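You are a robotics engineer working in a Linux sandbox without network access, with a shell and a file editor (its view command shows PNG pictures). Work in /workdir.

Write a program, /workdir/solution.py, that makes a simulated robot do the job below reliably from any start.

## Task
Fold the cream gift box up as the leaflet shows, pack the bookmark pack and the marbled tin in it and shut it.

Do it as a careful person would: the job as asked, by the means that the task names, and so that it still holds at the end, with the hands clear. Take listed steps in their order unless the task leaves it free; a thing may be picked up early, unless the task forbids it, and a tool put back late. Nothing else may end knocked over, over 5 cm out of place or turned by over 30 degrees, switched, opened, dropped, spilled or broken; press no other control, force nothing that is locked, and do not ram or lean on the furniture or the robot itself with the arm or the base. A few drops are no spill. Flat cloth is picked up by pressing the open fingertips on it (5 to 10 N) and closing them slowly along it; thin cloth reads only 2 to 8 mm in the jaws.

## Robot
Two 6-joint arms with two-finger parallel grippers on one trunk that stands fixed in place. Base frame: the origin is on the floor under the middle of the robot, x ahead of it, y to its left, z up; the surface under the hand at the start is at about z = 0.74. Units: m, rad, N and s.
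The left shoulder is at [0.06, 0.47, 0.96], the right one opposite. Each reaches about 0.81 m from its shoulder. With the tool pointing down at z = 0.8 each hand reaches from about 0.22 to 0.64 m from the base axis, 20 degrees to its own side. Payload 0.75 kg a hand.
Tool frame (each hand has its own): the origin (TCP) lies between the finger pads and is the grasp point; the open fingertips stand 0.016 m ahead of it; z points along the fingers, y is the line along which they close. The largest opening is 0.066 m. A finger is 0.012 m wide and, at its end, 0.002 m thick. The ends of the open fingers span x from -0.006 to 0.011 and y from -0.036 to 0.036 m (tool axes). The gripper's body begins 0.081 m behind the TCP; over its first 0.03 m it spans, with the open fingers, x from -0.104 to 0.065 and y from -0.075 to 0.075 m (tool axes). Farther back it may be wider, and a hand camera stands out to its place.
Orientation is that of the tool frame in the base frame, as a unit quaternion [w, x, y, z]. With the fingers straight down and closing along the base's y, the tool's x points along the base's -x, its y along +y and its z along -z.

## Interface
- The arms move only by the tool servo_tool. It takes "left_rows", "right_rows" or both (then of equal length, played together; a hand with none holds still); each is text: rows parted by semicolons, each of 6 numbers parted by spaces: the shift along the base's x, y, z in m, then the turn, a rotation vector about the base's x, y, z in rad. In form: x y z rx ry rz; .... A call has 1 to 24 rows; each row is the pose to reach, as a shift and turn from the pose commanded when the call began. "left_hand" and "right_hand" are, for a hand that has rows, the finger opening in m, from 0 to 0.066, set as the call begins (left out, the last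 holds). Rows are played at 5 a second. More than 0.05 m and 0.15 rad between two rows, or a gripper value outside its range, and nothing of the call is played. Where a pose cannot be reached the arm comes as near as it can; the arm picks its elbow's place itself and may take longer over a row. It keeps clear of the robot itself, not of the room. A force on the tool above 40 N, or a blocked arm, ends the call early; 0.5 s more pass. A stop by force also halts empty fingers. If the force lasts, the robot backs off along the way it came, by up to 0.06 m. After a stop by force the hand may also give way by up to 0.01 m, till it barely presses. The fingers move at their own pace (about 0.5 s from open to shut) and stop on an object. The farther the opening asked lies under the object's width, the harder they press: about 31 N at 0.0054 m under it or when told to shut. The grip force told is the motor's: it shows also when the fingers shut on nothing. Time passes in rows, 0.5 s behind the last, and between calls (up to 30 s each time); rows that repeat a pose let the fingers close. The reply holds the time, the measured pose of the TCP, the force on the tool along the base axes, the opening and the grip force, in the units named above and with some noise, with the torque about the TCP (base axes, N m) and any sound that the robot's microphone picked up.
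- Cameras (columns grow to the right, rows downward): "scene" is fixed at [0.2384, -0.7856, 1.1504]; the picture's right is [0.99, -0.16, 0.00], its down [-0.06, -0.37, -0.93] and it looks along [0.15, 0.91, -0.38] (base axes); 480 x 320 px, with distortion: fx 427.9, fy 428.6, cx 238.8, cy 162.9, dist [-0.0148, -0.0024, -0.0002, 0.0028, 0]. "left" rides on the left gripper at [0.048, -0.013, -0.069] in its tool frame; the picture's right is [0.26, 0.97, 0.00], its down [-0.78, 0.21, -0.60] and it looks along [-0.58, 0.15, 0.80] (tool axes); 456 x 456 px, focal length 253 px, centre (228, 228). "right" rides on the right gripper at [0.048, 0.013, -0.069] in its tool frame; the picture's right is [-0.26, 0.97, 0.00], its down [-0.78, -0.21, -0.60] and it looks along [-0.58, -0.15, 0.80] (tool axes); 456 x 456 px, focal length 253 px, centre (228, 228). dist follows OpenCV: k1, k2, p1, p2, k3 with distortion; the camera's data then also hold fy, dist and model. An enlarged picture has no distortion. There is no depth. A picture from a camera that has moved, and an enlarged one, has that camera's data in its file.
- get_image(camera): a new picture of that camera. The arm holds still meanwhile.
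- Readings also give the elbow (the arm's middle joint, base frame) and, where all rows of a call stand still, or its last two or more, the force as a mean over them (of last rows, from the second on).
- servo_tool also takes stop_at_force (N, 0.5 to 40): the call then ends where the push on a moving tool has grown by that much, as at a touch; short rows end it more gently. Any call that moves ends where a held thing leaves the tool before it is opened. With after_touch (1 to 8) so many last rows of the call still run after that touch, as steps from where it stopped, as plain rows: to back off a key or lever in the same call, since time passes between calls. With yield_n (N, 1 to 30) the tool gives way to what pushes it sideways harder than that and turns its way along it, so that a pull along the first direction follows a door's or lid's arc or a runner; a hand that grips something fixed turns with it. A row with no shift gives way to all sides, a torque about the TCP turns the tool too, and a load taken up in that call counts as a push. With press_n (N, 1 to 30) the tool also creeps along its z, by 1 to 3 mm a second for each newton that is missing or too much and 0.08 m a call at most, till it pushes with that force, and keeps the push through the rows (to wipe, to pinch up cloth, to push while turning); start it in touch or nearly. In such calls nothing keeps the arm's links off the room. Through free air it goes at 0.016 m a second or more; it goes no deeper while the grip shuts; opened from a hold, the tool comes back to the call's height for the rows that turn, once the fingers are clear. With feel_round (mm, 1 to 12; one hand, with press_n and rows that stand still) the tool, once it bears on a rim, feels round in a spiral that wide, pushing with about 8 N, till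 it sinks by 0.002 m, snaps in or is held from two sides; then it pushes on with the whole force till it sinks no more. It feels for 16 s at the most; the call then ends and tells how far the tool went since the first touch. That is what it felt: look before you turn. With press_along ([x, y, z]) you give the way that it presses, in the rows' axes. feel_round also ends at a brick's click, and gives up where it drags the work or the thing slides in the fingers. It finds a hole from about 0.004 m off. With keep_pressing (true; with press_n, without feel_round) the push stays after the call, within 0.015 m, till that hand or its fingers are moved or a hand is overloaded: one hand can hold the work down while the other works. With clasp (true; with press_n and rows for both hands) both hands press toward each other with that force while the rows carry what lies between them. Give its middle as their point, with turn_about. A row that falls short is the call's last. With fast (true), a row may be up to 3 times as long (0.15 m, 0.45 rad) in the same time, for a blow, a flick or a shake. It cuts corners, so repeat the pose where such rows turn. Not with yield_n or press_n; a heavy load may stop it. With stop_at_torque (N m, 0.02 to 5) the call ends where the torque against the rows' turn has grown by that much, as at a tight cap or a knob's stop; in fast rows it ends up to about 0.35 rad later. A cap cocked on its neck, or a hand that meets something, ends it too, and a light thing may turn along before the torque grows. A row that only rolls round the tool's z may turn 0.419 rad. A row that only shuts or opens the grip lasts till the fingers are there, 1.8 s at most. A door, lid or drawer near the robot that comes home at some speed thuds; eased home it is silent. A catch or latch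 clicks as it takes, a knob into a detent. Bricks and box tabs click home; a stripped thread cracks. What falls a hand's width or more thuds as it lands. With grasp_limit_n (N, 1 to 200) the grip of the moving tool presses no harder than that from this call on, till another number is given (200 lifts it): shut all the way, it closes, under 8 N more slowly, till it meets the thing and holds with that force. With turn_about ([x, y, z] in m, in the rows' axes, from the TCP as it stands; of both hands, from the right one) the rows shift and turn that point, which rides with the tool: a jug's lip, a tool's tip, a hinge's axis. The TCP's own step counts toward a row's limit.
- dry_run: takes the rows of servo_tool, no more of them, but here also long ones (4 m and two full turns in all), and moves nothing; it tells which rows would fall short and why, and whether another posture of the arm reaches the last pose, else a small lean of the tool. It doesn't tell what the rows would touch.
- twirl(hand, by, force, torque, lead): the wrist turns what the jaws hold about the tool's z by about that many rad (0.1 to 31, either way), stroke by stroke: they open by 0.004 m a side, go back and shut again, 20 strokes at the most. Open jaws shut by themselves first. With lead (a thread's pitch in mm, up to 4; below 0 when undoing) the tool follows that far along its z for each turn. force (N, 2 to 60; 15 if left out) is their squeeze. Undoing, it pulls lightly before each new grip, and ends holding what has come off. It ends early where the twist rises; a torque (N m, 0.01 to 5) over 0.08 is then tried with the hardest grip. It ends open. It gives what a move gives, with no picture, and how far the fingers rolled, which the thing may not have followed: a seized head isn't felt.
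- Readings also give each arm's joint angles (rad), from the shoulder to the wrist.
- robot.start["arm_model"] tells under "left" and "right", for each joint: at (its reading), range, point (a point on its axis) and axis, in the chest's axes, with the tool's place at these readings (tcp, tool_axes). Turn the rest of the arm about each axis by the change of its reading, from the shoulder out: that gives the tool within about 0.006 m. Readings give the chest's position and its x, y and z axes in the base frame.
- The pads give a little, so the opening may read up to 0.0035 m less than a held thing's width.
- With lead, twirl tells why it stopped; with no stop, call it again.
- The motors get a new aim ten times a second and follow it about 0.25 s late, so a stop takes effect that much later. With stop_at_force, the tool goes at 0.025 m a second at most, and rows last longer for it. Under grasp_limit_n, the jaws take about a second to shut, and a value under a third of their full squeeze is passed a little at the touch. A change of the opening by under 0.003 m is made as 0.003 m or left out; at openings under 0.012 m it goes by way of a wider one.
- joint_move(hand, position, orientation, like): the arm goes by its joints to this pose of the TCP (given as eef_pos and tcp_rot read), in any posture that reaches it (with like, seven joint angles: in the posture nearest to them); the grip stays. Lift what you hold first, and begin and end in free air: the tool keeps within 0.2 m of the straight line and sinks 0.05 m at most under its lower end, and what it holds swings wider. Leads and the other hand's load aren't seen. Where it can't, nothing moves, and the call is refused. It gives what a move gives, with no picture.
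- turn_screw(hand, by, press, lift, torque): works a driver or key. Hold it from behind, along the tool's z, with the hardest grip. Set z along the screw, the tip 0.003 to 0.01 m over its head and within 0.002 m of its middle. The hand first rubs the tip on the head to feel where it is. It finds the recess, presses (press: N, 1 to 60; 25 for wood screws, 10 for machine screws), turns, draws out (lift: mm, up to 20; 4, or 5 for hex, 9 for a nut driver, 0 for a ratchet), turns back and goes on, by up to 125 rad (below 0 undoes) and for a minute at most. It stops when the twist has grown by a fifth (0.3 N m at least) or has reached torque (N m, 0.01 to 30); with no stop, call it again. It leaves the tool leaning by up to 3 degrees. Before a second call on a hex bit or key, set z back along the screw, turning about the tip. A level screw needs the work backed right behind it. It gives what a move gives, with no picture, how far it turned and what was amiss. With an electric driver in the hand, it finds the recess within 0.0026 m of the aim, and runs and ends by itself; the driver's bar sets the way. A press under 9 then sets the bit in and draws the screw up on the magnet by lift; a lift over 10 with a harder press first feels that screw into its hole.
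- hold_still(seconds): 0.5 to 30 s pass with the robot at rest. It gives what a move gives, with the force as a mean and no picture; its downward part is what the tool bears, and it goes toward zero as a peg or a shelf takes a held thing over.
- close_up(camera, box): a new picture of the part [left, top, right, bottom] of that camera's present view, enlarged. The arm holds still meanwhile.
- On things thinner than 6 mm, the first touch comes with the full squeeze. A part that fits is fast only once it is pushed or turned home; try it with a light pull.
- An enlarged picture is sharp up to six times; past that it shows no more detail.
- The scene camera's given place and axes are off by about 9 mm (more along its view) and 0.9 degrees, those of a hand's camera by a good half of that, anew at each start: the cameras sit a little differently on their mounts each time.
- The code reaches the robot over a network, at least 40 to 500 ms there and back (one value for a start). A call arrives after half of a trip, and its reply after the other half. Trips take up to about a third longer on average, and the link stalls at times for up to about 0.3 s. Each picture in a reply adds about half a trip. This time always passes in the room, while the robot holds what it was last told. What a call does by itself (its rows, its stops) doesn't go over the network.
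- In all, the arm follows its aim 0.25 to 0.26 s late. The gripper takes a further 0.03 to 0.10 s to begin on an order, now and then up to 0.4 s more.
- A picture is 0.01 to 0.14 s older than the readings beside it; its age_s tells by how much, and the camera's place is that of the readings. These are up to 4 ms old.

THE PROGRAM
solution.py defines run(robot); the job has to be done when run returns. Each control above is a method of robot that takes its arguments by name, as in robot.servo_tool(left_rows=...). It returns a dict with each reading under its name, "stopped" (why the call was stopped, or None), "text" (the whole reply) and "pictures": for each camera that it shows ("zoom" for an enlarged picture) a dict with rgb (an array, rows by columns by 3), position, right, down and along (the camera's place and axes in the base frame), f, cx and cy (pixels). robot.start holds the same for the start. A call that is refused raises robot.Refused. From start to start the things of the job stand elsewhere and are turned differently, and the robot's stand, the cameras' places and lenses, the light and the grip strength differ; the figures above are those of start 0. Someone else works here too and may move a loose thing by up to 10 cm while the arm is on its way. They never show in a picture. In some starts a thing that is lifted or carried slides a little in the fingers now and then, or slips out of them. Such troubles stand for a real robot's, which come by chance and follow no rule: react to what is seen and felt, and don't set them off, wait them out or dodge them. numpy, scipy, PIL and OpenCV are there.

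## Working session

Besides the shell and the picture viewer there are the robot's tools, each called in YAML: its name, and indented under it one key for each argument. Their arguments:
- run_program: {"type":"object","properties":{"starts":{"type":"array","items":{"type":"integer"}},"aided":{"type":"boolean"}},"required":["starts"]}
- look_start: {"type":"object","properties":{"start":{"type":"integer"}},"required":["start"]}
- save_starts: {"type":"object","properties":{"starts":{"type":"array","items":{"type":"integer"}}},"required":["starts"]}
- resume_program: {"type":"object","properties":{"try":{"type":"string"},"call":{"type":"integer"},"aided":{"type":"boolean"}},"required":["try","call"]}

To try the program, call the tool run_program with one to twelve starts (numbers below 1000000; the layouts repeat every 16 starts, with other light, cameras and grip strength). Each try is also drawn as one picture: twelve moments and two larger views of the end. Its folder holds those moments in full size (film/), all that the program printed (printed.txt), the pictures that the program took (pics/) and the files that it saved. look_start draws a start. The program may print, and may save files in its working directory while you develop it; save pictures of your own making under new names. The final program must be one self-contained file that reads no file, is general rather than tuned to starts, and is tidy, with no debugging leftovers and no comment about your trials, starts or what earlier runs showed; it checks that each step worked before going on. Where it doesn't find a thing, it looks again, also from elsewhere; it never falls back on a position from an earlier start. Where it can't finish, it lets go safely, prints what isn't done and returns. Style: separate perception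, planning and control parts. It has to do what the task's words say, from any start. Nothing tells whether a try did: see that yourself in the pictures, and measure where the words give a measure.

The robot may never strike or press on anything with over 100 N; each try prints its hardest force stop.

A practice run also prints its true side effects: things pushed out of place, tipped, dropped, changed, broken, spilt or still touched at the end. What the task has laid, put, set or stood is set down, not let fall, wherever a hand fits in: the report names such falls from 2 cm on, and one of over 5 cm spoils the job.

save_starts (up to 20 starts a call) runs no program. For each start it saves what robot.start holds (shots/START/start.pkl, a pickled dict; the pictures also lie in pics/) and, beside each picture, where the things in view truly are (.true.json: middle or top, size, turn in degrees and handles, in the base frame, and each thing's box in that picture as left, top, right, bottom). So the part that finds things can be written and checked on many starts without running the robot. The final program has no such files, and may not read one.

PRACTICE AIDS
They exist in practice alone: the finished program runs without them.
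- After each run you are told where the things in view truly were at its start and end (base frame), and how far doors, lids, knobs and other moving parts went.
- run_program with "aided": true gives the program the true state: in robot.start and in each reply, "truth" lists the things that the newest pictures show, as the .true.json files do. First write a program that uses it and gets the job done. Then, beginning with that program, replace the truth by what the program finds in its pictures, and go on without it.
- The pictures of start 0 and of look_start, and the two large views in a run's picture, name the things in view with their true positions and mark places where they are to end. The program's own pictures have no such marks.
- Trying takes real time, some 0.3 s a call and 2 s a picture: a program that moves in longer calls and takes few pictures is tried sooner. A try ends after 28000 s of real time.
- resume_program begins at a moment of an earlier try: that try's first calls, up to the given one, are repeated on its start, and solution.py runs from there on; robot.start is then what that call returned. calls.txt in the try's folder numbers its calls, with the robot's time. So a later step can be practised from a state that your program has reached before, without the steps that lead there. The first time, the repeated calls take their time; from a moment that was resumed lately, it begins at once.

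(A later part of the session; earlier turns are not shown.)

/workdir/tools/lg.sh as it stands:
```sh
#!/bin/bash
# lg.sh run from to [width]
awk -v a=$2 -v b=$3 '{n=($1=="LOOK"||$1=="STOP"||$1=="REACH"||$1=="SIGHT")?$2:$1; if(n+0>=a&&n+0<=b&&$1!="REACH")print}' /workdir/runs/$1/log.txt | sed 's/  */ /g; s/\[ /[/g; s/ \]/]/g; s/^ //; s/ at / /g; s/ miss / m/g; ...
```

run_program:
  starts: [32,34,42,47,37,41]
  aided: true

```text
start 32: the program ran to its end; ended at 973 s after 523 calls; force stops 1, the hardest at 40 N; side effects: none; picture: runs/069_start32/film.png
truly, at the start (base frame, m): cream gift box middle [0.37, 0.105, 0.741], turned -176.0 degrees; bookmark pack middle [0.539, -0.246, 0.749], turned 161.0 degrees; cream gift box inside top [0.37, 0.104, 0.743], turned -176.0 degrees; marbled tin middle [0.386, -0.243, 0.75], turned 3.0 degrees; cream gift box right side middle [0.255, 0.097, 0.741], turned to 0.0 degrees (shut 90.0, open 0.0); cream gift box lid flap middle [0.388, -0.15, 0.741], turned to 0.0 degrees (shut 90.0, open 0.0); cream gift box right back ear middle [0.262, 0.008, 0.741], turned to 0.0 degrees (shut 90.0, open 0.0); cream gift box back wall middle [0.377, 0.015, 0.741], turned to -0.0 degrees (shut 90.0, open 0.0); cream gift box right front ear middle [0.249, 0.189, 0.741], turned to -0.0 degrees (shut 90.0, open 0.0); cream gift box lid middle [0.383, -0.07, 0.741], turned to -0.0 degrees (shut 90.0, open 0.0); cream gift box front wall middle [0.364, 0.195, 0.741], turned to -0.0 degrees (shut 90.0, open 0.0); cream gift box right lid wing middle [0.279, -0.08, 0.741], turned to 0.0 degrees (shut 90.0, open 0.0); cream gift box wall top middle [0.362, 0.222, 0.741], turned to -0.0 degrees (shut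 90.0, open 0.0); cream gift box left lid wing middle [0.487, -0.065, 0.741], turned to 0.0 degrees (shut 90.0, open 0.0); cream gift box inner wall middle [0.36, 0.248, 0.741], turned to 0.0 degrees (shut 90.0, open 0.0); cream gift box left side middle [0.485, 0.113, 0.741], turned to 0.0 degrees (shut 90.0, open 0.0)
truly, at the end (base frame, m): cream gift box middle [0.389, 0.015, 0.741], turned -8.0 degrees; bookmark pack middle [0.357, 0.019, 0.752], turned -98.0 degrees; cream gift box inside top [0.389, 0.016, 0.743], turned -8.0 degrees; marbled tin middle [0.439, 0.011, 0.753], turned 3.0 degrees; cream gift box left back ear middle [0.333, 0.086, 0.765], turned to 89.5 degrees (shut 90.0, open 0.0); cream gift box back wall middle [0.398, 0.082, 0.765], turned to 87.3 degrees (shut 90.0, open 0.0); cream gift box wall top middle [0.38, -0.048, 0.789], turned to 82.0 degrees (shut 90.0, open 0.0); cream gift box front wall middle [0.38, -0.052, 0.765], turned to 89.4 degrees (shut 90.0, open 0.0); cream gift box inner wall middle [0.38, -0.045, 0.766], turned to 97.1 degrees (shut 90.0, open 0.0); cream gift box right back ear middle [0.462, 0.068, 0.765], turned to 89.5 degrees (shut 90.0, open 0.0); cream gift box lid flap middle [0.381, -0.04, 0.769], turned to 86.6 degrees (shut 90.0, open 0.0); cream gift box lid middle [0.39, 0.022, 0.788], turned to 93.0 degrees (shut 90.0, open 0.0); cream gift box left lid wing middle [0.304, 0.031, 0.771], turned to 91.4 degrees (shut 90.0, open 0.0); cream gift box right front ear middle [0.442, -0.057, 0.765], turned to 89.6 degrees (shut 90.0, open 0.0); cream gift box left side middle [0.298, 0.027, 0.765], turned to 89.2 degrees (shut 90.0, open 0.0); cream gift box right lid wing middle [0.474, 0.007, 0.771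], turned to 94.8 degrees (shut 90.0, open 0.0)
truly, parts that move: cream gift box right side turns from 90 (shut) to 0 (open) degrees: 0 at the start, 0 to 146.5 on the way, 89.2 at the end; cream gift box lid flap turns from 90 (shut) to 0 (open) degrees: 0 at the start, 0 to 118.8 on the way, 86.6 at the end; cream gift box right back ear turns from 90 (shut) to 0 (open) degrees: 0 at the start, -27.9 to 157.6 on the way, 89.5 at the end; cream gift box back wall turns from 90 (shut) to 0 (open) degrees: -0 at the start, -7.4 to 90.5 on the way, 87.3 at the end; cream gift box right front ear turns from 90 (shut) to 0 (open) degrees: -0 at the start, -27.9 to 145.2 on the way, 89.6 at the end; cream gift box lid turns from 90 (shut) to 0 (open) degrees: -0 at the start, -0.9 to 93 on the way, 93 at the end; cream gift box front wall turns from 90 (shut) to 0 (open) degrees: -0 at the start, -0.2 to 90.8 on the way, 89.4 at the end; cream gift box right lid wing turns from 90 (shut) to 0 (open) degrees: 0 at the start, 0 to 163.7 on the way, 94.8 at the end
0 things @0-47 t83 [ 366.7  104.5 -175.3] 
1 room @47-47 t83 [ 366.7  104.5 -175.3] 
REACH 57 left  1 (row 1: the arm would meet the robot's body; short by 0.01 m and 0
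REACH 58 left  1 (row 1: the arm would meet the robot's body; short by 0.03 m and 0
STOP 59 row 1 (right hand):  40 N (the readings are from after the stop); 
Trouble: stopped in row 1 (right hand): the force on the tool passed its limit at 40 N (the readings are from after the stop); the commanded pose is now the measured one @59
Trouble: the box has moved @78
2 ready @47-128 t241 [390.  132.9  -1.7] 
3 up @128-206 t375 [393.2 135.5  -2.9] ns=85 nbe=-11 fs=86 ffe=-11 fbe=-11
4 wall @206-217 t394 [390.4 141.6  -3.2] ri=8 ns=85 nfe=-11 nbe=-11 fs=85 ffe=-11 fbe=-11
5 in @217-249 t464 [392.3 143.4  -3.2] ri=8 ns=86 nbe=90 fs=85 ffe=-11 fbe=89
6 in @249-291 t546 [392.6  17.   -4.4] ri=8 ns=81 nfe=83 nbe=90 fs=86 ffe=81 fbe=88
7 wall @291-327 t619 [390.9  17.9  -3.4] fr=90 ri=79 in=100 ns=89 nfe=90 nbe=85 fs=89 ffe=90 fbe=88
8 up @327-436 t812 [386.6  11.   -6.7] fr=90 ri=79 fl=56 ns=89 nfe=90 nbe=85 nw=93 fs=89 fbe=88 fw=96
9 wall @436-452 t844 [387.2  10.7  -6. ] fr=90 ri=79 in=100 fl=55 ns=89 nfe=90 nbe=89 nw=91 fs=89 ffe=90 fbe=89
10 pack @452-473 t882 [387.   14.2  -6.2] fr=90 ri=79 in=100 ba=38 fl=55 ns=89 nfe=90 nbe=89 nw=91 ffe=90 fbe=89
11 tin @473-492 t912 [386.9  14.7  -6.2] fr=90 ri=79 in=100 fl=55 ns=89 nfe=90 nw=91 fs=89 ffe=90 fbe=89 fw=96
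12 box @492-521 t964 [384.3  16.5  -7.4] fr=89 ri=82 in=97 ba=87 li=93 fl=87 ns=89 nfe=90 nbe=90 nw=91 ffe=90 fw=95

start 34: the program ran to its end; ended at 1168 s after 670 calls; force stops 1, the hardest at 40 N; side effects: none; picture: runs/069_start34/film.png
truly, at the start (base frame, m): cream gift box middle [0.523, 0.286, 0.741], turned -48.0 degrees; bookmark pack middle [0.488, 0.033, 0.749], turned 137.0 degrees; cream gift box inside top [0.524, 0.287, 0.743], turned -48.0 degrees; marbled tin middle [0.349, 0.045, 0.75], turned -93.0 degrees; cream gift box left front ear middle [0.377, 0.309, 0.741], turned to -0.0 degrees (shut 90.0, open 0.0); cream gift box left side middle [0.445, 0.371, 0.741], turned to 0.0 degrees (shut 90.0, open 0.0); cream gift box left back ear middle [0.512, 0.431, 0.741], turned to 0.0 degrees (shut 90.0, open 0.0); cream gift box front wall middle [0.456, 0.225, 0.741], turned to -0.0 degrees (shut 90.0, open 0.0); cream gift box wall top middle [0.436, 0.207, 0.741], turned to -0.0 degrees (shut 90.0, open 0.0); cream gift box inner wall middle [0.416, 0.189, 0.741], turned to 0.0 degrees (shut 90.0, open 0.0); cream gift box back wall middle [0.589, 0.346, 0.741], turned to -0.0 degrees (shut 90.0, open 0.0); cream gift box left lid wing middle [0.585, 0.483, 0.741], turned to 0.0 degrees (shut 90.0, open 0.0); cream gift box right front ear middle [0.531, 0.138, 0.741], turned to -0.0 degrees (shut 90.0, open 0.0); cream gift box lid middle [0.653, 0.403, 0.741], turned to -0.0 degrees (shut 90.0, open 0.0); cream gift box right side middle [0.6, 0.2, 0.741], turned to 0.0 degrees (shut 90.0, open 0.0); cream gift box right back ear middle [0.666, 0.261, 0.741], turned to 0.0 degrees (shut 90.0, open 0.0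)
truly, at the end (base frame, m): cream gift box middle [0.387, 0.022, 0.741], turned -7.0 degrees; bookmark pack middle [0.361, 0.029, 0.752], turned 83.0 degrees; cream gift box inside top [0.387, 0.024, 0.743], turned -7.0 degrees; cream gift box left back ear middle [0.33, 0.093, 0.765], turned to 89.6 degrees (shut 90.0, open 0.0); cream gift box back wall middle [0.395, 0.089, 0.765], turned to 87.4 degrees (shut 90.0, open 0.0); cream gift box wall top middle [0.379, -0.041, 0.789], turned to 82.8 degrees (shut 90.0, open 0.0); cream gift box front wall middle [0.379, -0.044, 0.765], turned to 89.4 degrees (shut 90.0, open 0.0); cream gift box right back ear middle [0.459, 0.077, 0.765], turned to 89.6 degrees (shut 90.0, open 0.0); cream gift box lid middle [0.388, 0.029, 0.787], turned to 94.3 degrees (shut 90.0, open 0.0); cream gift box left lid wing middle [0.301, 0.037, 0.769], turned to 90.3 degrees (shut 90.0, open 0.0); cream gift box inner wall middle [0.38, -0.037, 0.766], turned to 96.3 degrees (shut 90.0, open 0.0); cream gift box left side middle [0.296, 0.033, 0.765], turned to 89.5 degrees (shut 90.0, open 0.0); cream gift box lid flap middle [0.38, -0.033, 0.766], turned to 85.3 degrees (shut 90.0, open 0.0); cream gift box right front ear middle [0.441, -0.048, 0.765], turned to 89.6 degrees (shut 90.0, open 0.0); cream gift box right lid wing middle [0.472, 0.017, 0.769], turned to 96.6 degrees (shut 90.0, open 0.0); cream gift box right side middle [0.478, 0.011, 0.765], turned to 89.5 degrees (shut 90.0, open 0.0)
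truly, parts that move: cream gift box left front ear turns from 90 (shut) to 0 (open) degrees: -0 at the start, -26.3 to 155.1 on the way, 89.6 at the end; cream gift box left side turns from 90 (shut) to 0 (open) degrees: 0 at the start, -0.2 to 145.6 on the way, 89.5 at the end; cream gift box left back ear turns from 90 (shut) to 0 (open) degrees: 0 at the start, -26.2 to 161 on the way, 89.6 at the end; cream gift box front wall turns from 90 (shut) to 0 (open) degrees: -0 at the start, -2.7 to 90.8 on the way, 89.4 at the end; cream gift box wall top turns from 90 (shut) to 0 (open) degrees: -0 at the start, -0.2 to 97.4 on the way, 82.8 at the end; cream gift box inner wall turns from 90 (shut) to 0 (open) degrees: 0 at the start, -1.3 to 109.3 on the way, 96.3 at the end; cream gift box back wall turns from 90 (shut) to 0 (open) degrees: -0 at the start, -8.5 to 90.6 on the way, 87.4 at the end; cream gift box left lid wing turns from 90 (shut) to 0 (open) degrees: 0 at the start, 0 to 162.4 on the way, 90.3 at the end
0 things @0-47 t80 [520.  280.9 -48. ] 
Trouble: the bookmark pack cannot be made out @68
1 room @47-92 t159 [520.  280.9 -48. ] 
2 ready @92-154 t264 [396.4 133.4   0.4] 
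3 up @154-232 t392 [392.1 136.    2.6] ns=84 nfe=-9 nbe=-9 fs=85 ffe=-7 fbe=-7
4 wall @232-243 t410 [388.6 141.2   2.5] ri=8 ns=84 nfe=-9 nbe=-9 fs=84 ffe=-7 fbe=-7
5 in @243-276 t475 [388.8 142.8   2. ] ri=8 ns=80 nbe=90 fs=84 ffe=-7 fbe=88
STOP 319 row 2 (right hand):  40 N (the readings are from after the stop); 
Trouble: stopped in row 2 (right hand): the force on the tool passed its limit at 40 N (the readings are from after the stop); the commanded pose is now the measured one @319
Trouble: the box has moved @336
6 in @276-375 t642 [392.4  17.5  -4.9] ri=7 ns=85 nfe=84 nbe=90 fs=85 ffe=84 fbe=88
Trouble: the tabs have not clicked home @414
7 wall @375-462 t810 [393.3  18.5  -5.3] fr=90 ri=79 in=100 ns=89 nfe=90 nbe=86 fs=89 ffe=90 fbe=87
8 up @462-560 t979 [384.1  17.1  -6.3] fr=90 ri=79 fl=50 ns=89 nfe=90 nbe=86 nw=95 fs=89 fbe=87 fw=98
9 wall @560-576 t1010 [385.   16.1  -5.7] fr=90 ri=79 in=100 fl=49 ns=89 nfe=90 nbe=90 nw=90 fs=89 ffe=90 fbe=88
10 pack @576-620 t1082 [387.5  16.1  -6. ] fr=90 ri=79 in=100 fl=49 ns=89 nfe=90 nbe=90 nw=90 fs=89 ffe=90 fbe=88
11 tin @620-639 t1111 [386.9  16.1  -5.9] fr=90 ri=79 in=100 ba=39 fl=49 nfe=90 nw=90 fs=89 ffe=90 fbe=88 fw=98
12 box @639-668 t1160 [385.5  20.   -7. ] fr=89 ri=83 in=96 ba=87 li=94 fl=85 ns=90 nfe=90 nbe=90 nw=90 ffe=90 fw=97

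start 42: the program ran to its end; ended at 1226 s after 637 calls; force stops 0; side effects: keepsake on the floor; picture: runs/069_start42/film.png
truly, at the start (base frame, m): cream gift box middle [0.504, 0.131, 0.741], turned 164.0 degrees; bookmark pack middle [0.597, -0.312, 0.749], turned -127.0 degrees; cream gift box inside top [0.504, 0.129, 0.743], turned 164.0 degrees; marbled tin middle [0.619, -0.211, 0.75], turned 50.0 degrees; cream gift box right side middle [0.394, 0.163, 0.741], turned to 0.0 degrees (shut 90.0, open 0.0); cream gift box lid flap middle [0.433, -0.115, 0.741], turned to 0.0 degrees (shut 90.0, open 0.0); cream gift box right back ear middle [0.369, 0.077, 0.741], turned to 0.0 degrees (shut 90.0, open 0.0); cream gift box right front ear middle [0.42, 0.252, 0.741], turned to -0.0 degrees (shut 90.0, open 0.0); cream gift box right lid wing middle [0.354, -0.011, 0.741], turned to 0.0 degrees (shut 90.0, open 0.0); cream gift box lid middle [0.456, -0.037, 0.741], turned to -0.0 degrees (shut 90.0, open 0.0); cream gift box back wall middle [0.479, 0.044, 0.741], turned to -0.0 degrees (shut 90.0, open 0.0); cream gift box left lid wing middle [0.555, -0.069, 0.741], turned to 0.0 degrees (shut 90.0, open 0.0); cream gift box front wall middle [0.53, 0.218, 0.741], turned to -0.0 degrees (shut 90.0, open 0.0); cream gift box wall top middle [0.537, 0.244, 0.741], turned to -0.0 degrees (shut 90.0, open 0.0); cream gift box inner wall middle [0.544, 0.269, 0.741], turned to 0.0 degrees (shut 90.0, open 0.0); cream gift box left back ear middle [0.59, 0.013, 0.741], turned to 0.0 degrees (shut 90.0, open 0.0)
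truly, at the end (base frame, m): cream gift box middle [0.321, -0.114, 0.024], turned 38.0 degrees; bookmark pack middle [0.318, -0.098, 0.033], turned -100.0 degrees; cream gift box inside top [0.32, -0.113, 0.026], turned 38.0 degrees; marbled tin middle [0.393, -0.1, 0.019], turned 137.0 degrees
truly, parts that move: cream gift box right side turns from 90 (shut) to 0 (open) degrees: 0 at the start, 0 to 143.1 on the way, 89 at the end; cream gift box lid flap turns from 90 (shut) to 0 (open) degrees: 0 at the start, 0 to 108.4 on the way, 57.1 at the end; cream gift box right back ear turns from 90 (shut) to 0 (open) degrees: 0 at the start, -19 to 155.1 on the way, 87.7 at the end; cream gift box right front ear turns from 90 (shut) to 0 (open) degrees: -0 at the start, -19 to 142.7 on the way, 90.1 at the end; cream gift box right lid wing turns from 90 (shut) to 0 (open) degrees: 0 at the start, 0 to 171.4 on the way, 100.1 at the end; cream gift box lid turns from 90 (shut) to 0 (open) degrees: -0 at the start, -0.3 to 81.1 on the way, 42.6 at the end; cream gift box back wall turns from 90 (shut) to 0 (open) degrees: -0 at the start, -9.5 to 90.6 on the way, 55.2 at the end; cream gift box left lid wing turns from 90 (shut) to 0 (open) degrees: 0 at the start, 0 to 161.5 on the way, 87.8 at the end
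0 things @0-47 t69 [496.8 131.2 163.6] 
1 room @47-47 t69 [496.8 131.2 163.6] 
2 ready @47-123 t197 [436.5 159.4   1.8] 
3 up @123-240 t362 [420.3 177.5   0.5] ns=84 nfe=-10 nbe=-10 fs=83 ffe=-3 fbe=-3
4 wall @240-251 t377 [417.5 179.5   0.2] ri=7 ns=84 nfe=-10 nbe=-10 fs=83 ffe=-3 fbe=-3
5 in @251-296 t460 [411.9  26.   -1.4] ri=7 ns=85 nbe=91 fs=81 ffe=-3 fbe=88
REACH 334 right  19 (row 19: joint 2 at its end (1 is at the shoulder); short by 0.0
REACH 335 right  1 (row 1: joint 2 at its end (1 is at the shoulder); short by 0.01 
6 in @296-349 t542 [416.   -0.9  -1.7] ri=7 ns=84 nfe=82 nbe=90 fs=80 ffe=82 fbe=87
7 wall @349-388 t611 [412.8  -1.7  -1.5] fr=90 ri=80 in=99 ns=89 nfe=90 nbe=90 fs=89 ffe=90 fbe=87
8 up @388-491 t767 [410.7   4.2  -1.2] fr=90 ri=80 fl=45 ns=89 nfe=90 nbe=90 nw=94 fs=89 fbe=87 fw=101
9 wall @491-507 t796 [413.9   4.6  -1. ] fr=90 ri=80 in=99 fl=45 ns=89 nfe=90 nbe=90 nw=88 fs=89 ffe=90 fbe=88
10 pack @507-528 t827 [414.2   3.8  -0.8] fr=90 ri=80 in=99 ba=35 fl=45 ns=89 nfe=90 nbe=90 nw=88 ffe=90 fbe=88
11 tin @528-547 t850 [414.4   5.5  -0.7] fr=90 ri=80 in=99 fl=45 ns=89 nfe=90 nw=88 fs=89 ffe=90 fbe=88 fw=101
Trouble: the box cannot be made out @593
Trouble: the box cannot be made out @607
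Trouble: the box cannot be made out @621
Trouble: the box cannot be made out @635
FAILED 12 shut the box @ 637

start 47: the program ran to its end; ended at 957 s after 577 calls; force stops 0; side effects: none; picture: runs/069_start47/film.png
truly, at the start (base frame, m): cream gift box middle [0.318, -0.036, 0.741], turned -26.0 degrees; bookmark pack middle [0.537, -0.243, 0.749], turned -124.0 degrees; cream gift box inside top [0.319, -0.034, 0.743], turned -26.0 degrees; marbled tin middle [0.398, -0.278, 0.75], turned -24.0 degrees; cream gift box back wall middle [0.357, 0.046, 0.741], turned to -0.0 degrees (shut 90.0, open 0.0); cream gift box lid middle [0.394, 0.122, 0.741], turned to -0.0 degrees (shut 90.0, open 0.0); cream gift box left back ear middle [0.254, 0.095, 0.741], turned to 0.0 degrees (shut 90.0, open 0.0); cream gift box left lid wing middle [0.301, 0.17, 0.741], turned to 0.0 degrees (shut 90.0, open 0.0); cream gift box right back ear middle [0.461, -0.005, 0.741], turned to 0.0 degrees (shut 90.0, open 0.0); cream gift box left side middle [0.214, 0.014, 0.741], turned to 0.0 degrees (shut 90.0, open 0.0); cream gift box right lid wing middle [0.49, 0.079, 0.741], turned to 0.0 degrees (shut 90.0, open 0.0); cream gift box lid flap middle [0.429, 0.195, 0.741], turned to 0.0 degrees (shut 90.0, open 0.0); cream gift box right side middle [0.422, -0.086, 0.741], turned to 0.0 degrees (shut 90.0, open 0.0); cream gift box front wall middle [0.279, -0.117, 0.741], turned to -0.0 degrees (shut 90.0, open 0.0); cream gift box wall top middle [0.267, -0.141, 0.741], turned to -0.0 degrees (shut 90.0, open 0.0); cream gift box right front ear middle [0.382, -0.169, 0.741], turned to -0.0 degrees (shut 90.0, open 0.0)
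truly, at the end (base frame, m): cream gift box middle [0.369, 0.004, 0.741], turned -3.0 degrees; bookmark pack middle [0.34, 0.008, 0.752], turned -93.0 degrees; cream gift box inside top [0.369, 0.006, 0.743], turned -3.0 degrees; marbled tin middle [0.428, 0.003, 0.753], turned -11.0 degrees; cream gift box left back ear middle [0.308, 0.071, 0.765], turned to 89.5 degrees (shut 90.0, open 0.0); cream gift box wall top middle [0.366, -0.059, 0.789], turned to 81.9 degrees (shut 90.0, open 0.0); cream gift box back wall middle [0.373, 0.072, 0.765], turned to 87.4 degrees (shut 90.0, open 0.0); cream gift box front wall middle [0.366, -0.062, 0.765], turned to 89.4 degrees (shut 90.0, open 0.0); cream gift box inner wall middle [0.366, -0.055, 0.766], turned to 97.1 degrees (shut 90.0, open 0.0); cream gift box lid flap middle [0.366, -0.051, 0.768], turned to 86.4 degrees (shut 90.0, open 0.0); cream gift box right back ear middle [0.438, 0.064, 0.765], turned to 89.4 degrees (shut 90.0, open 0.0); cream gift box lid middle [0.37, 0.011, 0.788], turned to 93.3 degrees (shut 90.0, open 0.0); cream gift box left lid wing middle [0.282, 0.013, 0.77], turned to 88.6 degrees (shut 90.0, open 0.0); cream gift box left side middle [0.278, 0.009, 0.765], turned to 89.3 degrees (shut 90.0, open 0.0); cream gift box right lid wing middle [0.456, 0.004, 0.77], turned to 92.3 degrees (shut 90.0, open 0.0); cream gift box right side middle [0.461, -0.001, 0.765], turned to 89.3 degrees (shut 90.0, open 0.0)
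truly, parts that move: cream gift box back wall turns from 90 (shut) to 0 (open) degrees: -0 at the start, -5.2 to 90.5 on the way, 87.4 at the end; cream gift box lid turns from 90 (shut) to 0 (open) degrees: -0 at the start, -0.2 to 93.3 on the way, 93.3 at the end; cream gift box left back ear turns from 90 (shut) to 0 (open) degrees: 0 at the start, -16.7 to 163.5 on the way, 89.5 at the end; cream gift box left lid wing turns from 90 (shut) to 0 (open) degrees: 0 at the start, 0 to 159.8 on the way, 88.6 at the end; cream gift box right back ear turns from 90 (shut) to 0 (open) degrees: 0 at the start, -22 to 156.8 on the way, 89.4 at the end; cream gift box left side turns from 90 (shut) to 0 (open) degrees: 0 at the start, 0 to 142.1 on the way, 89.3 at the end; cream gift box right lid wing turns from 90 (shut) to 0 (open) degrees: 0 at the start, 0 to 164 on the way, 92.3 at the end; cream gift box lid flap turns from 90 (shut) to 0 (open) degrees: 0 at the start, 0 to 106.4 on the way, 86.4 at the end
0 things @0-48 t74 [319.  -32.1 -25.8] 
1 room @48-48 t74 [319.  -32.1 -25.8] 
2 ready @48-86 t145 [390.9 126.3  -1.5] 
3 up @86-166 t270 [397.8 127.5  -1.1] ns=82 nfe=-2 nbe=-2 fs=84 ffe=-5 fbe=-5
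4 wall @166-186 t297 [389.  140.   -1.5] ri=6 ns=82 nfe=-2 nbe=-2 fs=84 ffe=-5 fbe=-5
5 in @186-218 t359 [384.  142.2  -0.6] ri=6 ns=83 nbe=91 fs=84 ffe=-5 fbe=89
6 in @218-272 t447 [387.9   8.2  -0.8] ri=6 ns=82 nfe=84 nbe=90 fs=84 ffe=81 fbe=88
Trouble: the tabs have not clicked home @316
7 wall @272-366 t623 [391.1  12.4  -0.9] fr=90 ri=80 in=99 ns=89 nfe=90 nbe=83 fs=90 ffe=90 fbe=88
8 up @366-479 t803 [366.3  14.3  -2.5] fr=90 ri=80 in=99 fl=58 ns=89 nbe=83 nw=93 fs=89 fbe=88 fw=96
9 wall @479-495 t832 [368.6  13.5  -2.1] fr=90 ri=80 in=99 ba=37 fl=54 ns=89 nbe=89 nw=89 fs=89 ffe=90 fbe=89
10 pack @495-516 t864 [369.7  15.1  -2. ] fr=90 ri=80 in=99 ba=37 fl=54 ns=89 nbe=89 nw=89 ffe=90 fbe=89 fw=96
11 tin @516-538 t893 [369.9  15.1  -2. ] fr=90 ri=80 in=99 ba=37 fl=54 ns=89 nbe=89 nw=89 fs=89 ffe=90 fw=96
12 box @538-575 t950 [367.4   7.4  -3.2] fr=89 ri=82 in=97 ba=87 li=93 fl=86 ns=89 nbe=90 nw=89 ffe=90 fbe=89 fw=92

start 37: the program ran to its end; ended at 893 s after 583 calls; force stops 1, the hardest at 40 N; side effects: none; picture: runs/069_start37/film.png
truly, at the start (base frame, m): cream gift box middle [0.522, 0.221, 0.741], turned -16.0 degrees; bookmark pack middle [0.48, -0.01, 0.749], turned -91.0 degrees; cream gift box inside top [0.523, 0.223, 0.743], turned -16.0 degrees; marbled tin middle [0.35, 0.049, 0.75], turned -18.0 degrees; cream gift box left back ear middle [0.436, 0.339, 0.741], turned to 0.0 degrees (shut 90.0, open 0.0); cream gift box left lid wing middle [0.469, 0.421, 0.741], turned to 0.0 degrees (shut 90.0, open 0.0); cream gift box back wall middle [0.547, 0.308, 0.741], turned to -0.0 degrees (shut 90.0, open 0.0); cream gift box left side middle [0.411, 0.252, 0.741], turned to 0.0 degrees (shut 90.0, open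 0.0); cream gift box lid middle [0.569, 0.39, 0.741], turned to -0.0 degrees (shut 90.0, open 0.0); cream gift box lid flap middle [0.591, 0.468, 0.741], turned to 0.0 degrees (shut 90.0, open 0.0); cream gift box left front ear middle [0.387, 0.163, 0.741], turned to -0.0 degrees (shut 90.0, open 0.0); cream gift box right back ear middle [0.657, 0.277, 0.741], turned to 0.0 degrees (shut 90.0, open 0.0); cream gift box right lid wing middle [0.671, 0.365, 0.741], turned to 0.0 degrees (shut 90.0, open 0.0); cream gift box front wall middle [0.498, 0.134, 0.741], turned to -0.0 degrees (shut 90.0, open 0.0); cream gift box right side middle [0.633, 0.191, 0.741], turned to 0.0 degrees (shut 90.0, open 0.0); cream gift box wall top middle [0.491, 0.109, 0.741], turned to -0.0 degrees (shut 90.0, open 0.0)
truly, at the end (base frame, m): cream gift box middle [0.396, -0.007, 0.741], turned -6.0 degrees; bookmark pack middle [0.363, -0.001, 0.752], turned -96.0 degrees; cream gift box inside top [0.396, -0.005, 0.743], turned -6.0 degrees; marbled tin middle [0.445, -0.01, 0.753], turned 21.0 degrees; cream gift box wall top middle [0.389, -0.07, 0.789], turned to 89.1 degrees (shut 90.0, open 0.0); cream gift box front wall middle [0.389, -0.073, 0.765], turned to 89.4 degrees (shut 90.0, open 0.0); cream gift box left front ear middle [0.327, -0.063, 0.765], turned to 89.6 degrees (shut 90.0, open 0.0); cream gift box left back ear middle [0.338, 0.064, 0.765], turned to 89.4 degrees (shut 90.0, open 0.0); cream gift box lid flap middle [0.39, -0.062, 0.771], turned to 87.5 degrees (shut 90.0, open 0.0); cream gift box inner wall middle [0.389, -0.066, 0.765], turned to 90.0 degrees (shut 90.0, open 0.0); cream gift box back wall middle [0.403, 0.061, 0.765], turned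 to 87.2 degrees (shut 90.0, open 0.0); cream gift box left lid wing middle [0.31, 0.007, 0.772], turned to 89.3 degrees (shut 90.0, open 0.0); cream gift box right back ear middle [0.468, 0.049, 0.765], turned to 89.4 degrees (shut 90.0, open 0.0); cream gift box lid middle [0.397, 0.001, 0.789], turned to 91.9 degrees (shut 90.0, open 0.0); cream gift box left side middle [0.305, 0.003, 0.765], turned to 89.2 degrees (shut 90.0, open 0.0); cream gift box right lid wing middle [0.482, -0.012, 0.772], turned to 92.2 degrees (shut 90.0, open 0.0)
truly, parts that move: cream gift box left back ear turns from 90 (shut) to 0 (open) degrees: 0 at the start, -13.9 to 163.3 on the way, 89.4 at the end; cream gift box left lid wing turns from 90 (shut) to 0 (open) degrees: 0 at the start, 0 to 162.8 on the way, 89.3 at the end; cream gift box back wall turns from 90 (shut) to 0 (open) degrees: -0 at the start, -4.8 to 90.5 on the way, 87.2 at the end; cream gift box left side turns from 90 (shut) to 0 (open) degrees: 0 at the start, 0 to 141.2 on the way, 89.2 at the end; cream gift box lid turns from 90 (shut) to 0 (open) degrees: -0 at the start, -0.3 to 91.9 on the way, 91.9 at the end; cream gift box lid flap turns from 90 (shut) to 0 (open) degrees: 0 at the start, 0 to 112.1 on the way, 87.5 at the end; cream gift box left front ear turns from 90 (shut) to 0 (open) degrees: -0 at the start, -13.9 to 153.7 on the way, 89.6 at the end; cream gift box right back ear turns from 90 (shut) to 0 (open) degrees: 0 at the start, -22.4 to 157.1 on the way, 89.4 at the end
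Trouble: the blank does not show @18
0 things @0-65 t96 [527.2 219.2 -15.9] 
1 room @65-96 t144 [527.2 219.2 -15.9] 
2 ready @96-133 t202 [406.8 153.8  -1.9] 
STOP 168 row 2 (left hand):  40 N (the readings are from after the stop); 
Trouble: stopped in row 2 (left hand): the force on the tool passed its limit at 40 N (the readings are from after the stop); the commanded pose is now the measured one @168
3 up @133-217 t324 [428.9 151.2  -2.1] ns=82 fs=84 ffe=-7 fbe=-7
4 wall @217-237 t349 [392.5 142.3  -3.1] ri=9 ns=81 fs=83 ffe=-7 fbe=-7
5 in @237-269 t409 [392.9 145.   -3.1] ri=9 ns=82 nbe=90 fs=84 ffe=-7 fbe=88
6 in @269-312 t481 [392.3  17.4  -5. ] ri=9 ns=83 nfe=86 nbe=90 fs=84 ffe=82 fbe=87
7 wall @312-350 t550 [391.9  19.6  -4.7] fr=90 ri=80 in=99 ns=89 nfe=90 nbe=90 fs=89 ffe=90 fbe=87
8 up @350-483 t742 [383.   26.4  -8. ] fr=90 ri=80 in=99 fl=60 ns=89 nbe=90 nw=95 fs=89 fbe=87 fw=93
9 wall @483-499 t771 [383.   30.2  -7.6] fr=90 ri=80 in=99 ba=40 fl=56 ns=89 nbe=90 nw=89 fs=89 ffe=90 fbe=88
10 pack @499-520 t801 [382.6  31.6  -7.6] fr=90 ri=80 in=99 ba=40 fl=56 ns=89 nbe=90 nw=89 fs=89 ffe=90 fbe=88
11 tin @520-552 t844 [397.9  -5.6  -6.4] fr=90 ri=80 in=99 ba=39 fl=56 nfe=90 nw=89 fs=89 ffe=90 fbe=88 fw=93
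12 box @552-581 t886 [399.8  -4.6  -6.4] fr=89 ri=89 in=90 ba=87 li=92 fl=88 ns=89 nfe=90 nbe=89 nw=89 ffe=90 fw=92

start 41: the program ran to its end; ended at 907 s after 479 calls; force stops 0; side effects: none; picture: runs/069_start41/film.png
truly, at the start (base frame, m): cream gift box middle [0.414, 0.03, 0.741], turned -13.0 degrees; bookmark pack middle [0.54, -0.271, 0.749], turned -121.0 degrees; cream gift box inside top [0.415, 0.032, 0.743], turned -13.0 degrees; marbled tin middle [0.328, -0.308, 0.75], turned -54.0 degrees; cream gift box left side middle [0.302, 0.056, 0.741], turned to 0.0 degrees (shut 90.0, open 0.0); cream gift box left back ear middle [0.323, 0.144, 0.741], turned to 0.0 degrees (shut 90.0, open 0.0); cream gift box left front ear middle [0.282, -0.034, 0.741], turned to -0.0 degrees (shut 90.0, open 0.0); cream gift box back wall middle [0.435, 0.118, 0.741], turned to -0.0 degrees (shut 90.0, open 0.0); cream gift box front wall middle [0.394, -0.058, 0.741], turned to -0.0 degrees (shut 90.0, open 0.0); cream gift box left lid wing middle [0.353, 0.227, 0.741], turned to 0.0 degrees (shut 90.0, open 0.0); cream gift box inner wall middle [0.382, -0.11, 0.741], turned to 0.0 degrees (shut 90.0, open 0.0); cream gift box wall top middle [0.388, -0.084, 0.741], turned to -0.0 degrees (shut 90.0, open 0.0); cream gift box lid middle [0.454, 0.201, 0.741], turned to -0.0 degrees (shut 90.0, open 0.0); cream gift box right front ear middle [0.506, -0.086, 0.741], turned to -0.0 degrees (shut 90.0, open 0.0); cream gift box right side middle [0.527, 0.004, 0.741], turned to 0.0 degrees (shut 90.0, open 0.0); cream gift box right back ear middle [0.547, 0.092, 0.741], turned to 0.0 degrees (shut 90.0, open 0.0)
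truly, at the end (base frame, m): cream gift box middle [0.385, 0.015, 0.741], turned -5.0 degrees; bookmark pack middle [0.358, 0.02, 0.752], turned -95.0 degrees; cream gift box inside top [0.386, 0.017, 0.743], turned -5.0 degrees; marbled tin middle [0.444, 0.01, 0.753], turned -45.0 degrees; cream gift box left back ear middle [0.326, 0.085, 0.765], turned to 89.3 degrees (shut 90.0, open 0.0); cream gift box wall top middle [0.379, -0.048, 0.789], turned to 85.5 degrees (shut 90.0, open 0.0); cream gift box back wall middle [0.392, 0.083, 0.765], turned to 87.1 degrees (shut 90.0, open 0.0); cream gift box front wall middle [0.379, -0.051, 0.765], turned to 89.4 degrees (shut 90.0, open 0.0); cream gift box lid flap middle [0.38, -0.04, 0.775], turned to 88.9 degrees (shut 90.0, open 0.0); cream gift box inner wall middle [0.38, -0.044, 0.766], turned to 93.6 degrees (shut 90.0, open 0.0); cream gift box right front ear middle [0.442, -0.054, 0.766], turned to 89.6 degrees (shut 90.0, open 0.0); cream gift box right back ear middle [0.457, 0.072, 0.765], turned to 89.3 degrees (shut 90.0, open 0.0); cream gift box lid middle [0.386, 0.023, 0.791], turned to 90.1 degrees (shut 90.0, open 0.0); cream gift box left lid wing middle [0.299, 0.027, 0.774], turned to 89.6 degrees (shut 90.0, open 0.0); cream gift box left side middle [0.294, 0.024, 0.765], turned to 89.0 degrees (shut 90.0, open 0.0); cream gift box right lid wing middle [0.472, 0.011, 0.774], turned to 91.1 degrees (shut 90.0, open 0.0)
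truly, parts that move: cream gift box left side turns from 90 (shut) to 0 (open) degrees: 0 at the start, 0 to 146.3 on the way, 89 at the end; cream gift box left back ear turns from 90 (shut) to 0 (open) degrees: 0 at the start, -27.9 to 160.9 on the way, 89.3 at the end; cream gift box left front ear turns from 90 (shut) to 0 (open) degrees: -0 at the start, -27.9 to 153.7 on the way, 89.6 at the end; cream gift box back wall turns from 90 (shut) to 0 (open) degrees: -0 at the start, -5 to 90.6 on the way, 87.1 at the end; cream gift box front wall turns from 90 (shut) to 0 (open) degrees: -0 at the start, -0.2 to 90.5 on the way, 89.4 at the end; cream gift box left lid wing turns from 90 (shut) to 0 (open) degrees: 0 at the start, 0 to 162.1 on the way, 89.6 at the end; cream gift box inner wall turns from 90 (shut) to 0 (open) degrees: 0 at the start, -1.4 to 105.2 on the way, 93.6 at the end; cream gift box wall top turns from 90 (shut) to 0 (open) degrees: -0 at the start, -0.1 to 98.4 on the way, 85.5 at the end
0 things @0-47 t86 [411.4  23.5 -13.8] 
1 room @47-47 t86 [411.4  23.5 -13.8] 
2 ready @47-80 t153 [383.6 108.6 -15.9] 
3 up @80-174 t318 [391.2 147.2  -3. ] ns=85 nfe=-11 nbe=-11 fs=87 ffe=-17 fbe=-17
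4 wall @174-185 t337 [388.6 150.1  -3.3] ri=8 ns=85 nfe=-11 nbe=-11 fs=87 ffe=-17 fbe=-17
5 in @185-219 t410 [390.1 152.5  -3.6] ri=8 ns=85 nfe=-11 nbe=92 fs=87 ffe=-17 fbe=89
6 in @219-262 t498 [392.7  20.3  -3.5] ri=8 ns=86 nfe=85 nbe=91 fs=88 ffe=83 fbe=89
7 wall @262-302 t582 [391.7  22.8  -3.6] fr=90 ri=81 in=98 ns=89 nfe=90 nbe=90 fs=89 ffe=90 fbe=89
8 up @302-392 t746 [380.4  11.   -5.9] fr=90 ri=81 fl=51 ns=89 nfe=90 nbe=90 nw=95 fs=89 fbe=88 fw=93
9 wall @392-408 t779 [381.8   9.9  -5.5] fr=90 ri=81 in=98 fl=50 ns=89 nfe=90 nbe=90 nw=90 fs=89 ffe=90 fbe=89
10 pack @408-429 t814 [382.   10.7  -5.7] fr=90 ri=81 in=98 fl=50 ns=89 nfe=90 nbe=90 nw=90 fs=89 ffe=90 fbe=89
11 tin @429-448 t846 [382.   11.2  -5.7] fr=90 ri=81 in=98 ba=36 fl=50 nfe=90 nw=90 fs=89 ffe=90 fbe=89 fw=93
12 box @448-477 t899 [381.2  11.3  -6.2] fr=89 ri=86 in=94 ba=87 li=90 fl=89 ns=89 nfe=90 nbe=89 nw=90 ffe=90 fw=91
```

```bash
cd /workdir && cp -r src src_069; tools/lg.sh 069_start42 547 594 300 | sed -E 's/ (ns|fs|nfe|nbe|ffe|fbe|fr|ri|in)=[0-9\/~-]+//g'
```

```text
LOOK 547 r box ok=1 q=0.69 n=213 tries=1 cpu0.2 spot [414.4 5.5 -0.7] d[-0.5 0. 0.1] bias [0.1 -0. -0.8] err [-8.1 0.6 -0.1] li=2/0~2 fl=45/45~2 nw=95/88~2 fw=101/101~2
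548 t852 R n4 [52.3 -84.6 226.1] m[2.6 -0.8 1.8] w66.0 F[13. 10. 2.] g0 | fl=45 nw=88 fw=101
549 t854 R n3 [50.6 -83.1 200.7] m[0.9 0.6 -1.6] w66.0 F[18. 15. 3.] g0 | fl=45 nw=88 fw=101
LOOK 550 r box ok=1 q=0.78 n=364 tries=1 cpu3.7 spot [414.9 5.9 -0.4] d[0.4 0.4 0.3] bias [-0.1 -0.2 -0.3] err [-7.7 1. 0.2] fl=48/45~4 nw=95/88~2 fw=101/101~2
551 t860 R n10 [-0.3 -56.6 118.7] m[-0.3 -0.6 2.7] w66.0 F[1. 1. 2.] g0 | ba=35 fl=45 nw=88
552 t861 R n3 [-0.2 -56. 94.3] m[-0.2 0. 0.3] w66.0 F[1. 1. 4.] g0 | ba=35 fl=45 nw=88
LOOK 553 r box ok=1 q=0.79 n=197 tries=1 cpu0.6 spot [415.5 6.5 -0.8] d[0.7 0.6 -0.4] bias [-0.3 -0.3 0.4] err [-7. 1.5 -0.2] ba=36/35~2 fl=48/45~4 nw=95/88~2
554 t864 L n8 [-2.6 246.5 60.3] m[-2.6 3. -1.9] w66.0 F[0. 1. 3.] g0 | fl=45 nw=88 fw=101
555 t865 L n3 [-2. 246.5 38.7] m[-2. 3. -1.5] w66.0 F[-5. 2. 4.] g0 | fl=45 nw=88 fw=101
556 t867 R n5 [-2.8 -55.3 81.4] m[-2.8 0.7 -1.6] w0.0 F[1. 1. 3.] g26 | fl=45 nw=88 fw=101
557 t868 R n3 [-3. -55.3 60.2] m[-3. 0.7 -0.8] w0.0 F[-6. -5. 4.] g25 | fl=45 nw=88 fw=101
558 t870 R n4 [-2.4 -54.6 49.] m[-2.4 1.4 0.] w0.0 F[-3. -1. 19.] g26 | fl=45 nw=88 fw=101
559 t872 L n9 [-3. 78.5 110.5] m[-3. -0.4 -2.3] w66.0 F[-7. 5. 3.] g0 | ba=90 li=9 fl=45 nw=88 fw=101
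560 t874 L n7 [-0.6 53.5 68.3] m[-0.6 -1.7 2.2] w66.0 F[-6. 6. 5.] g0 | ba=90 li=45 fl=45 nw=88 fw=101
561 t875 L n3 [-0.1 45.7 58.9] m[-0.1 2.6 -2.8] w65.8 F[-8. 8. 4.] g0 | ba=91 li=58 fl=45 nw=88 fw=101
562 t876 R n3 [-1. -53.4 55.7] m[-1. 1.6 -1.3] w0.0 F[2. -0. -8.] g26 | ba=90 li=57 fl=45 nw=88 fw=101
563 t878 R n2 [0.3 -99.5 61.1] m[0.3 0.5 -0.9] w0.0 F[7. 5. -8.] g26 | ba=90 li=57 fl=44 nw=88 fw=101
564 t879 R n4 [-2.6 -62.7 117.4] m[-2.6 3.9 -0.6] w0.0 F[-7. -5. 2.] g25 | ba=90 li=57 fl=44 nw=88 fw=101
565 t880 R n4 [-0.5 -53.6 91.4] m[-0.5 0.7 -2.3] w0.0 F[-7. -8. 4.] g26 | ba=88 li=63 fl=77 nw=88 fw=101
566 t882 L n3 [1.1 43.2 58.9] m[1.1 0.2 -0.4] w66.0 F[0. 3. 7.] g0 R n3 [-0.2 -47.8 80.6] m[-0.2 -0. 1.2] w0.0 F[-5. -9. 5.] g26 | ba=89 li=63 fl=101 nw=88 fw=101
567 t883 L n3 [2.4 42.4 50.4] m[2.4 -0.3 2.9] w66.0 F[-0. 3. 9.] g0 R n3 [-1. -48.9 63.5] m[-1. 2.2 1.9] w0.0 F[2. -2. 3.] g26 | ba=90 li=68 fl=108 nw=88 fw=101
568 t884 L n2 [2.9 42.8 43.6] m[2.9 0.3 2.] w66.0 F[0. 4. 10.] g1 R n2 [-1.5 -51.8 53.2] m[-1.5 1.6 0.3] w0.0 F[2. -2. 2.] g25 | ba=89 li=77 fl=102 nw=88 fw=101
569 t885 R n3 [-1. -107.5 78.5] m[-1. 2.5 -1.5] w0.0 F[7. 5. -7.] g26 | ba=87 li=79 fl=94 nw=88 fw=101
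570 t887 L n6 [1.7 40.4 41.5] m[1.7 -1.8 8.6] w66.0 F[-9. 7. 16.] g0 | ba=88 li=79 fl=95 nw=88 fw=102
571 t888 L n4 [2.9 42.5 64.5] m[2.9 -0.6 2.8] w66.0 F[-2. 1. 3.] g0 | ba=86 li=80 fl=93 nw=88 fw=102
572 t890 R n4 [-3. -63.4 117.4] m[-3. 3.1 -0.5] w0.0 F[-7. -6. 2.] g26 | ba=86 li=80 fl=93 nw=88 fw=102
573 t891 R n4 [-4.2 -50.3 92.7] m[-4.2 4. -1.] w0.0 F[-8. -7. 3.] g26 | ba=86 li=80 fl=93 nw=88 fw=102
574 t892 L n3 [-0.3 41.3 59.2] m[-0.3 -1.7 -0.1] w66.0 F[1. -1. 3.] g0 R n3 [-7. -37.6 81.2] m[-7. 7.1 2.5] w0.0 F[-6. -6. 3.] g26 | ba=86 li=80 fl=93 nw=88 fw=102
575 t894 L n3 [-1.7 41.4 45.4] m[-1.7 -1.3 -2.1] w66.0 F[-0. 1. 3.] g0 R n3 [-3.2 -37.3 75.5] m[-3.2 11.2 14.1] w0.0 F[-0. 0. 11.] g26 | ba=86 li=81 fl=92 nw=88 fw=102
576 t895 L n2 [-1.3 42.9 41.4] m[-1.3 0.4 -0.1] w66.0 F[-3. 2. 5.] g0 R n2 [-1. -35.1 73.6] m[-1. 16.2 20.9] w0.0 F[-3. -1. 23.] g26 | ba=86 li=81 fl=92 nw=88 fw=103
577 t896 R n3 [-0.2 -110.1 78.] m[-0.2 -0.1 -2.] w0.0 F[8. 6. -6.] g27 | ba=86 li=79 fl=92 nw=88 fw=104
578 t898 L n6 [-1.7 45. 26.9] m[-1.7 2.8 -6.1] w66.0 F[-2. 2. 4.] g0 | ba=86 li=79 fl=92 nw=88 fw=103
579 t899 L n5 [-1. 82.4 122.4] m[-0.5 0.3 -0.6] w66.0 F[9. -6. -5.] g0 | ba=86 li=79 fl=92 nw=88 fw=102
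580 t901 L n5 [-88.4 261.3 223.] m[0.8 -0.9 1.] w66.0 F[7. -5. -1.] g0 | ba=86 li=79 fl=92 nw=88 fw=102
581 t902 L n3 [-88.8 262.6 199.4] m[0.4 0.3 -0.6] w66.0 F[0. 0. 3.] g0 | ba=86 li=78 fl=92 nw=88 fw=102
582 t904 R n4 [-59.5 -129.4 262.6] m[-1.3 2.8 -2.3] w66.0 F[8. 6. -2.] g0 | ba=34 li=37 fl=57 nw=88 fw=101
583 t905 R n3 [-60.4 -129.2 242.9] m[-2.2 3. 0.] w66.0 F[0. 1. 5.] g0 | ba=48 li=37 fl=57 nw=88 fw=101
LOOK 584 r box ok=0 q=0.30 n=263 tries=2 cpu10.3 spot [415.6 -41. -29.4] d[0.1 -47.5 -28.6] bias [-0.3 -0.3 0.4] err [65.1 -11. -3.] ba=76/48~2 li=68/37~3 fl=70/57~5 nw=95/88~2 fw=101/101~2
585 t918 R n11 [134.5 -241.2 239.3] m[-0.6 -1.3 -0.3] w66.0 F[-14. -3. -3.] g0 | ba=33 li=23 fl=57 nw=88 fw=101
586 t919 R n3 [135.5 -239.7 218.9] m[0.5 0.1 1.3] w66.0 F[1. -0. 3.] g0 | ba=41 li=29 fl=57 nw=88 fw=101
LOOK 587 r box ok=0 q=0.35 n=197 tries=3 cpu18.1 spot [533.7 -106.7 -38.8] d[118.1 -113.3 -38.] bias [-0.3 -0.3 0.4] err [29.9 16.8 161.1] ba=92/41~2 li=80/29~4 fl=92/57~5 nw=95/88~2 fw=101/101~2
588 t940 R n9 [-211.7 -131.8 275.6] m[-1.2 1.7 0.3] w66.0 F[-2. 8. -2.] g0 | ba=42 li=44 fl=57 nw=88 fw=100
589 t941 R n3 [-212.1 -132.2 249.7] m[-1.7 1.3 -3.7] w66.0 F[1. 0. 3.] g0 | ba=36 li=37 fl=57 nw=88 fw=100
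LOOK 590 r box ok=0 q=0.26 n=380 tries=3 cpu17.7 spot [283.2 33.7 59.6] d[-132.3 27.2 60.4] bias [-0.3 -0.3 0.4] err [-19.3 20.7 -173.5] ba=43/36~3 li=22/37~4 fl=50/57~5 nw=95/88~2 fw=101/100~2
591 t960 R n7 [-247. 7.5 280.3] m[-1.1 -0.9 1.2] w66.0 F[2. -14. -2.] g0 | ba=55 li=43 nw=88 fw=100 heard: thud
592 t962 R n3 [-247.9 9.1 259.3] m[-2. 0.7 2.2] w66.0 F[-2. 1. 4.] g0 | heard: thud, thud
LOOK 593 r box ok=0 q=0.38 n=289 tries=3 cpu18.5 spot [658.1 207.2 -76.2] d[242.6 200.6 -75.4] bias [-0.3 -0.3 0.4] err [nan nan nan]
594 t982 R n8 [-80.3 -279.4 226.5] m[1.3 -1.7 4.5] w66.0 F[6. 6. 0.] g0 | 
```

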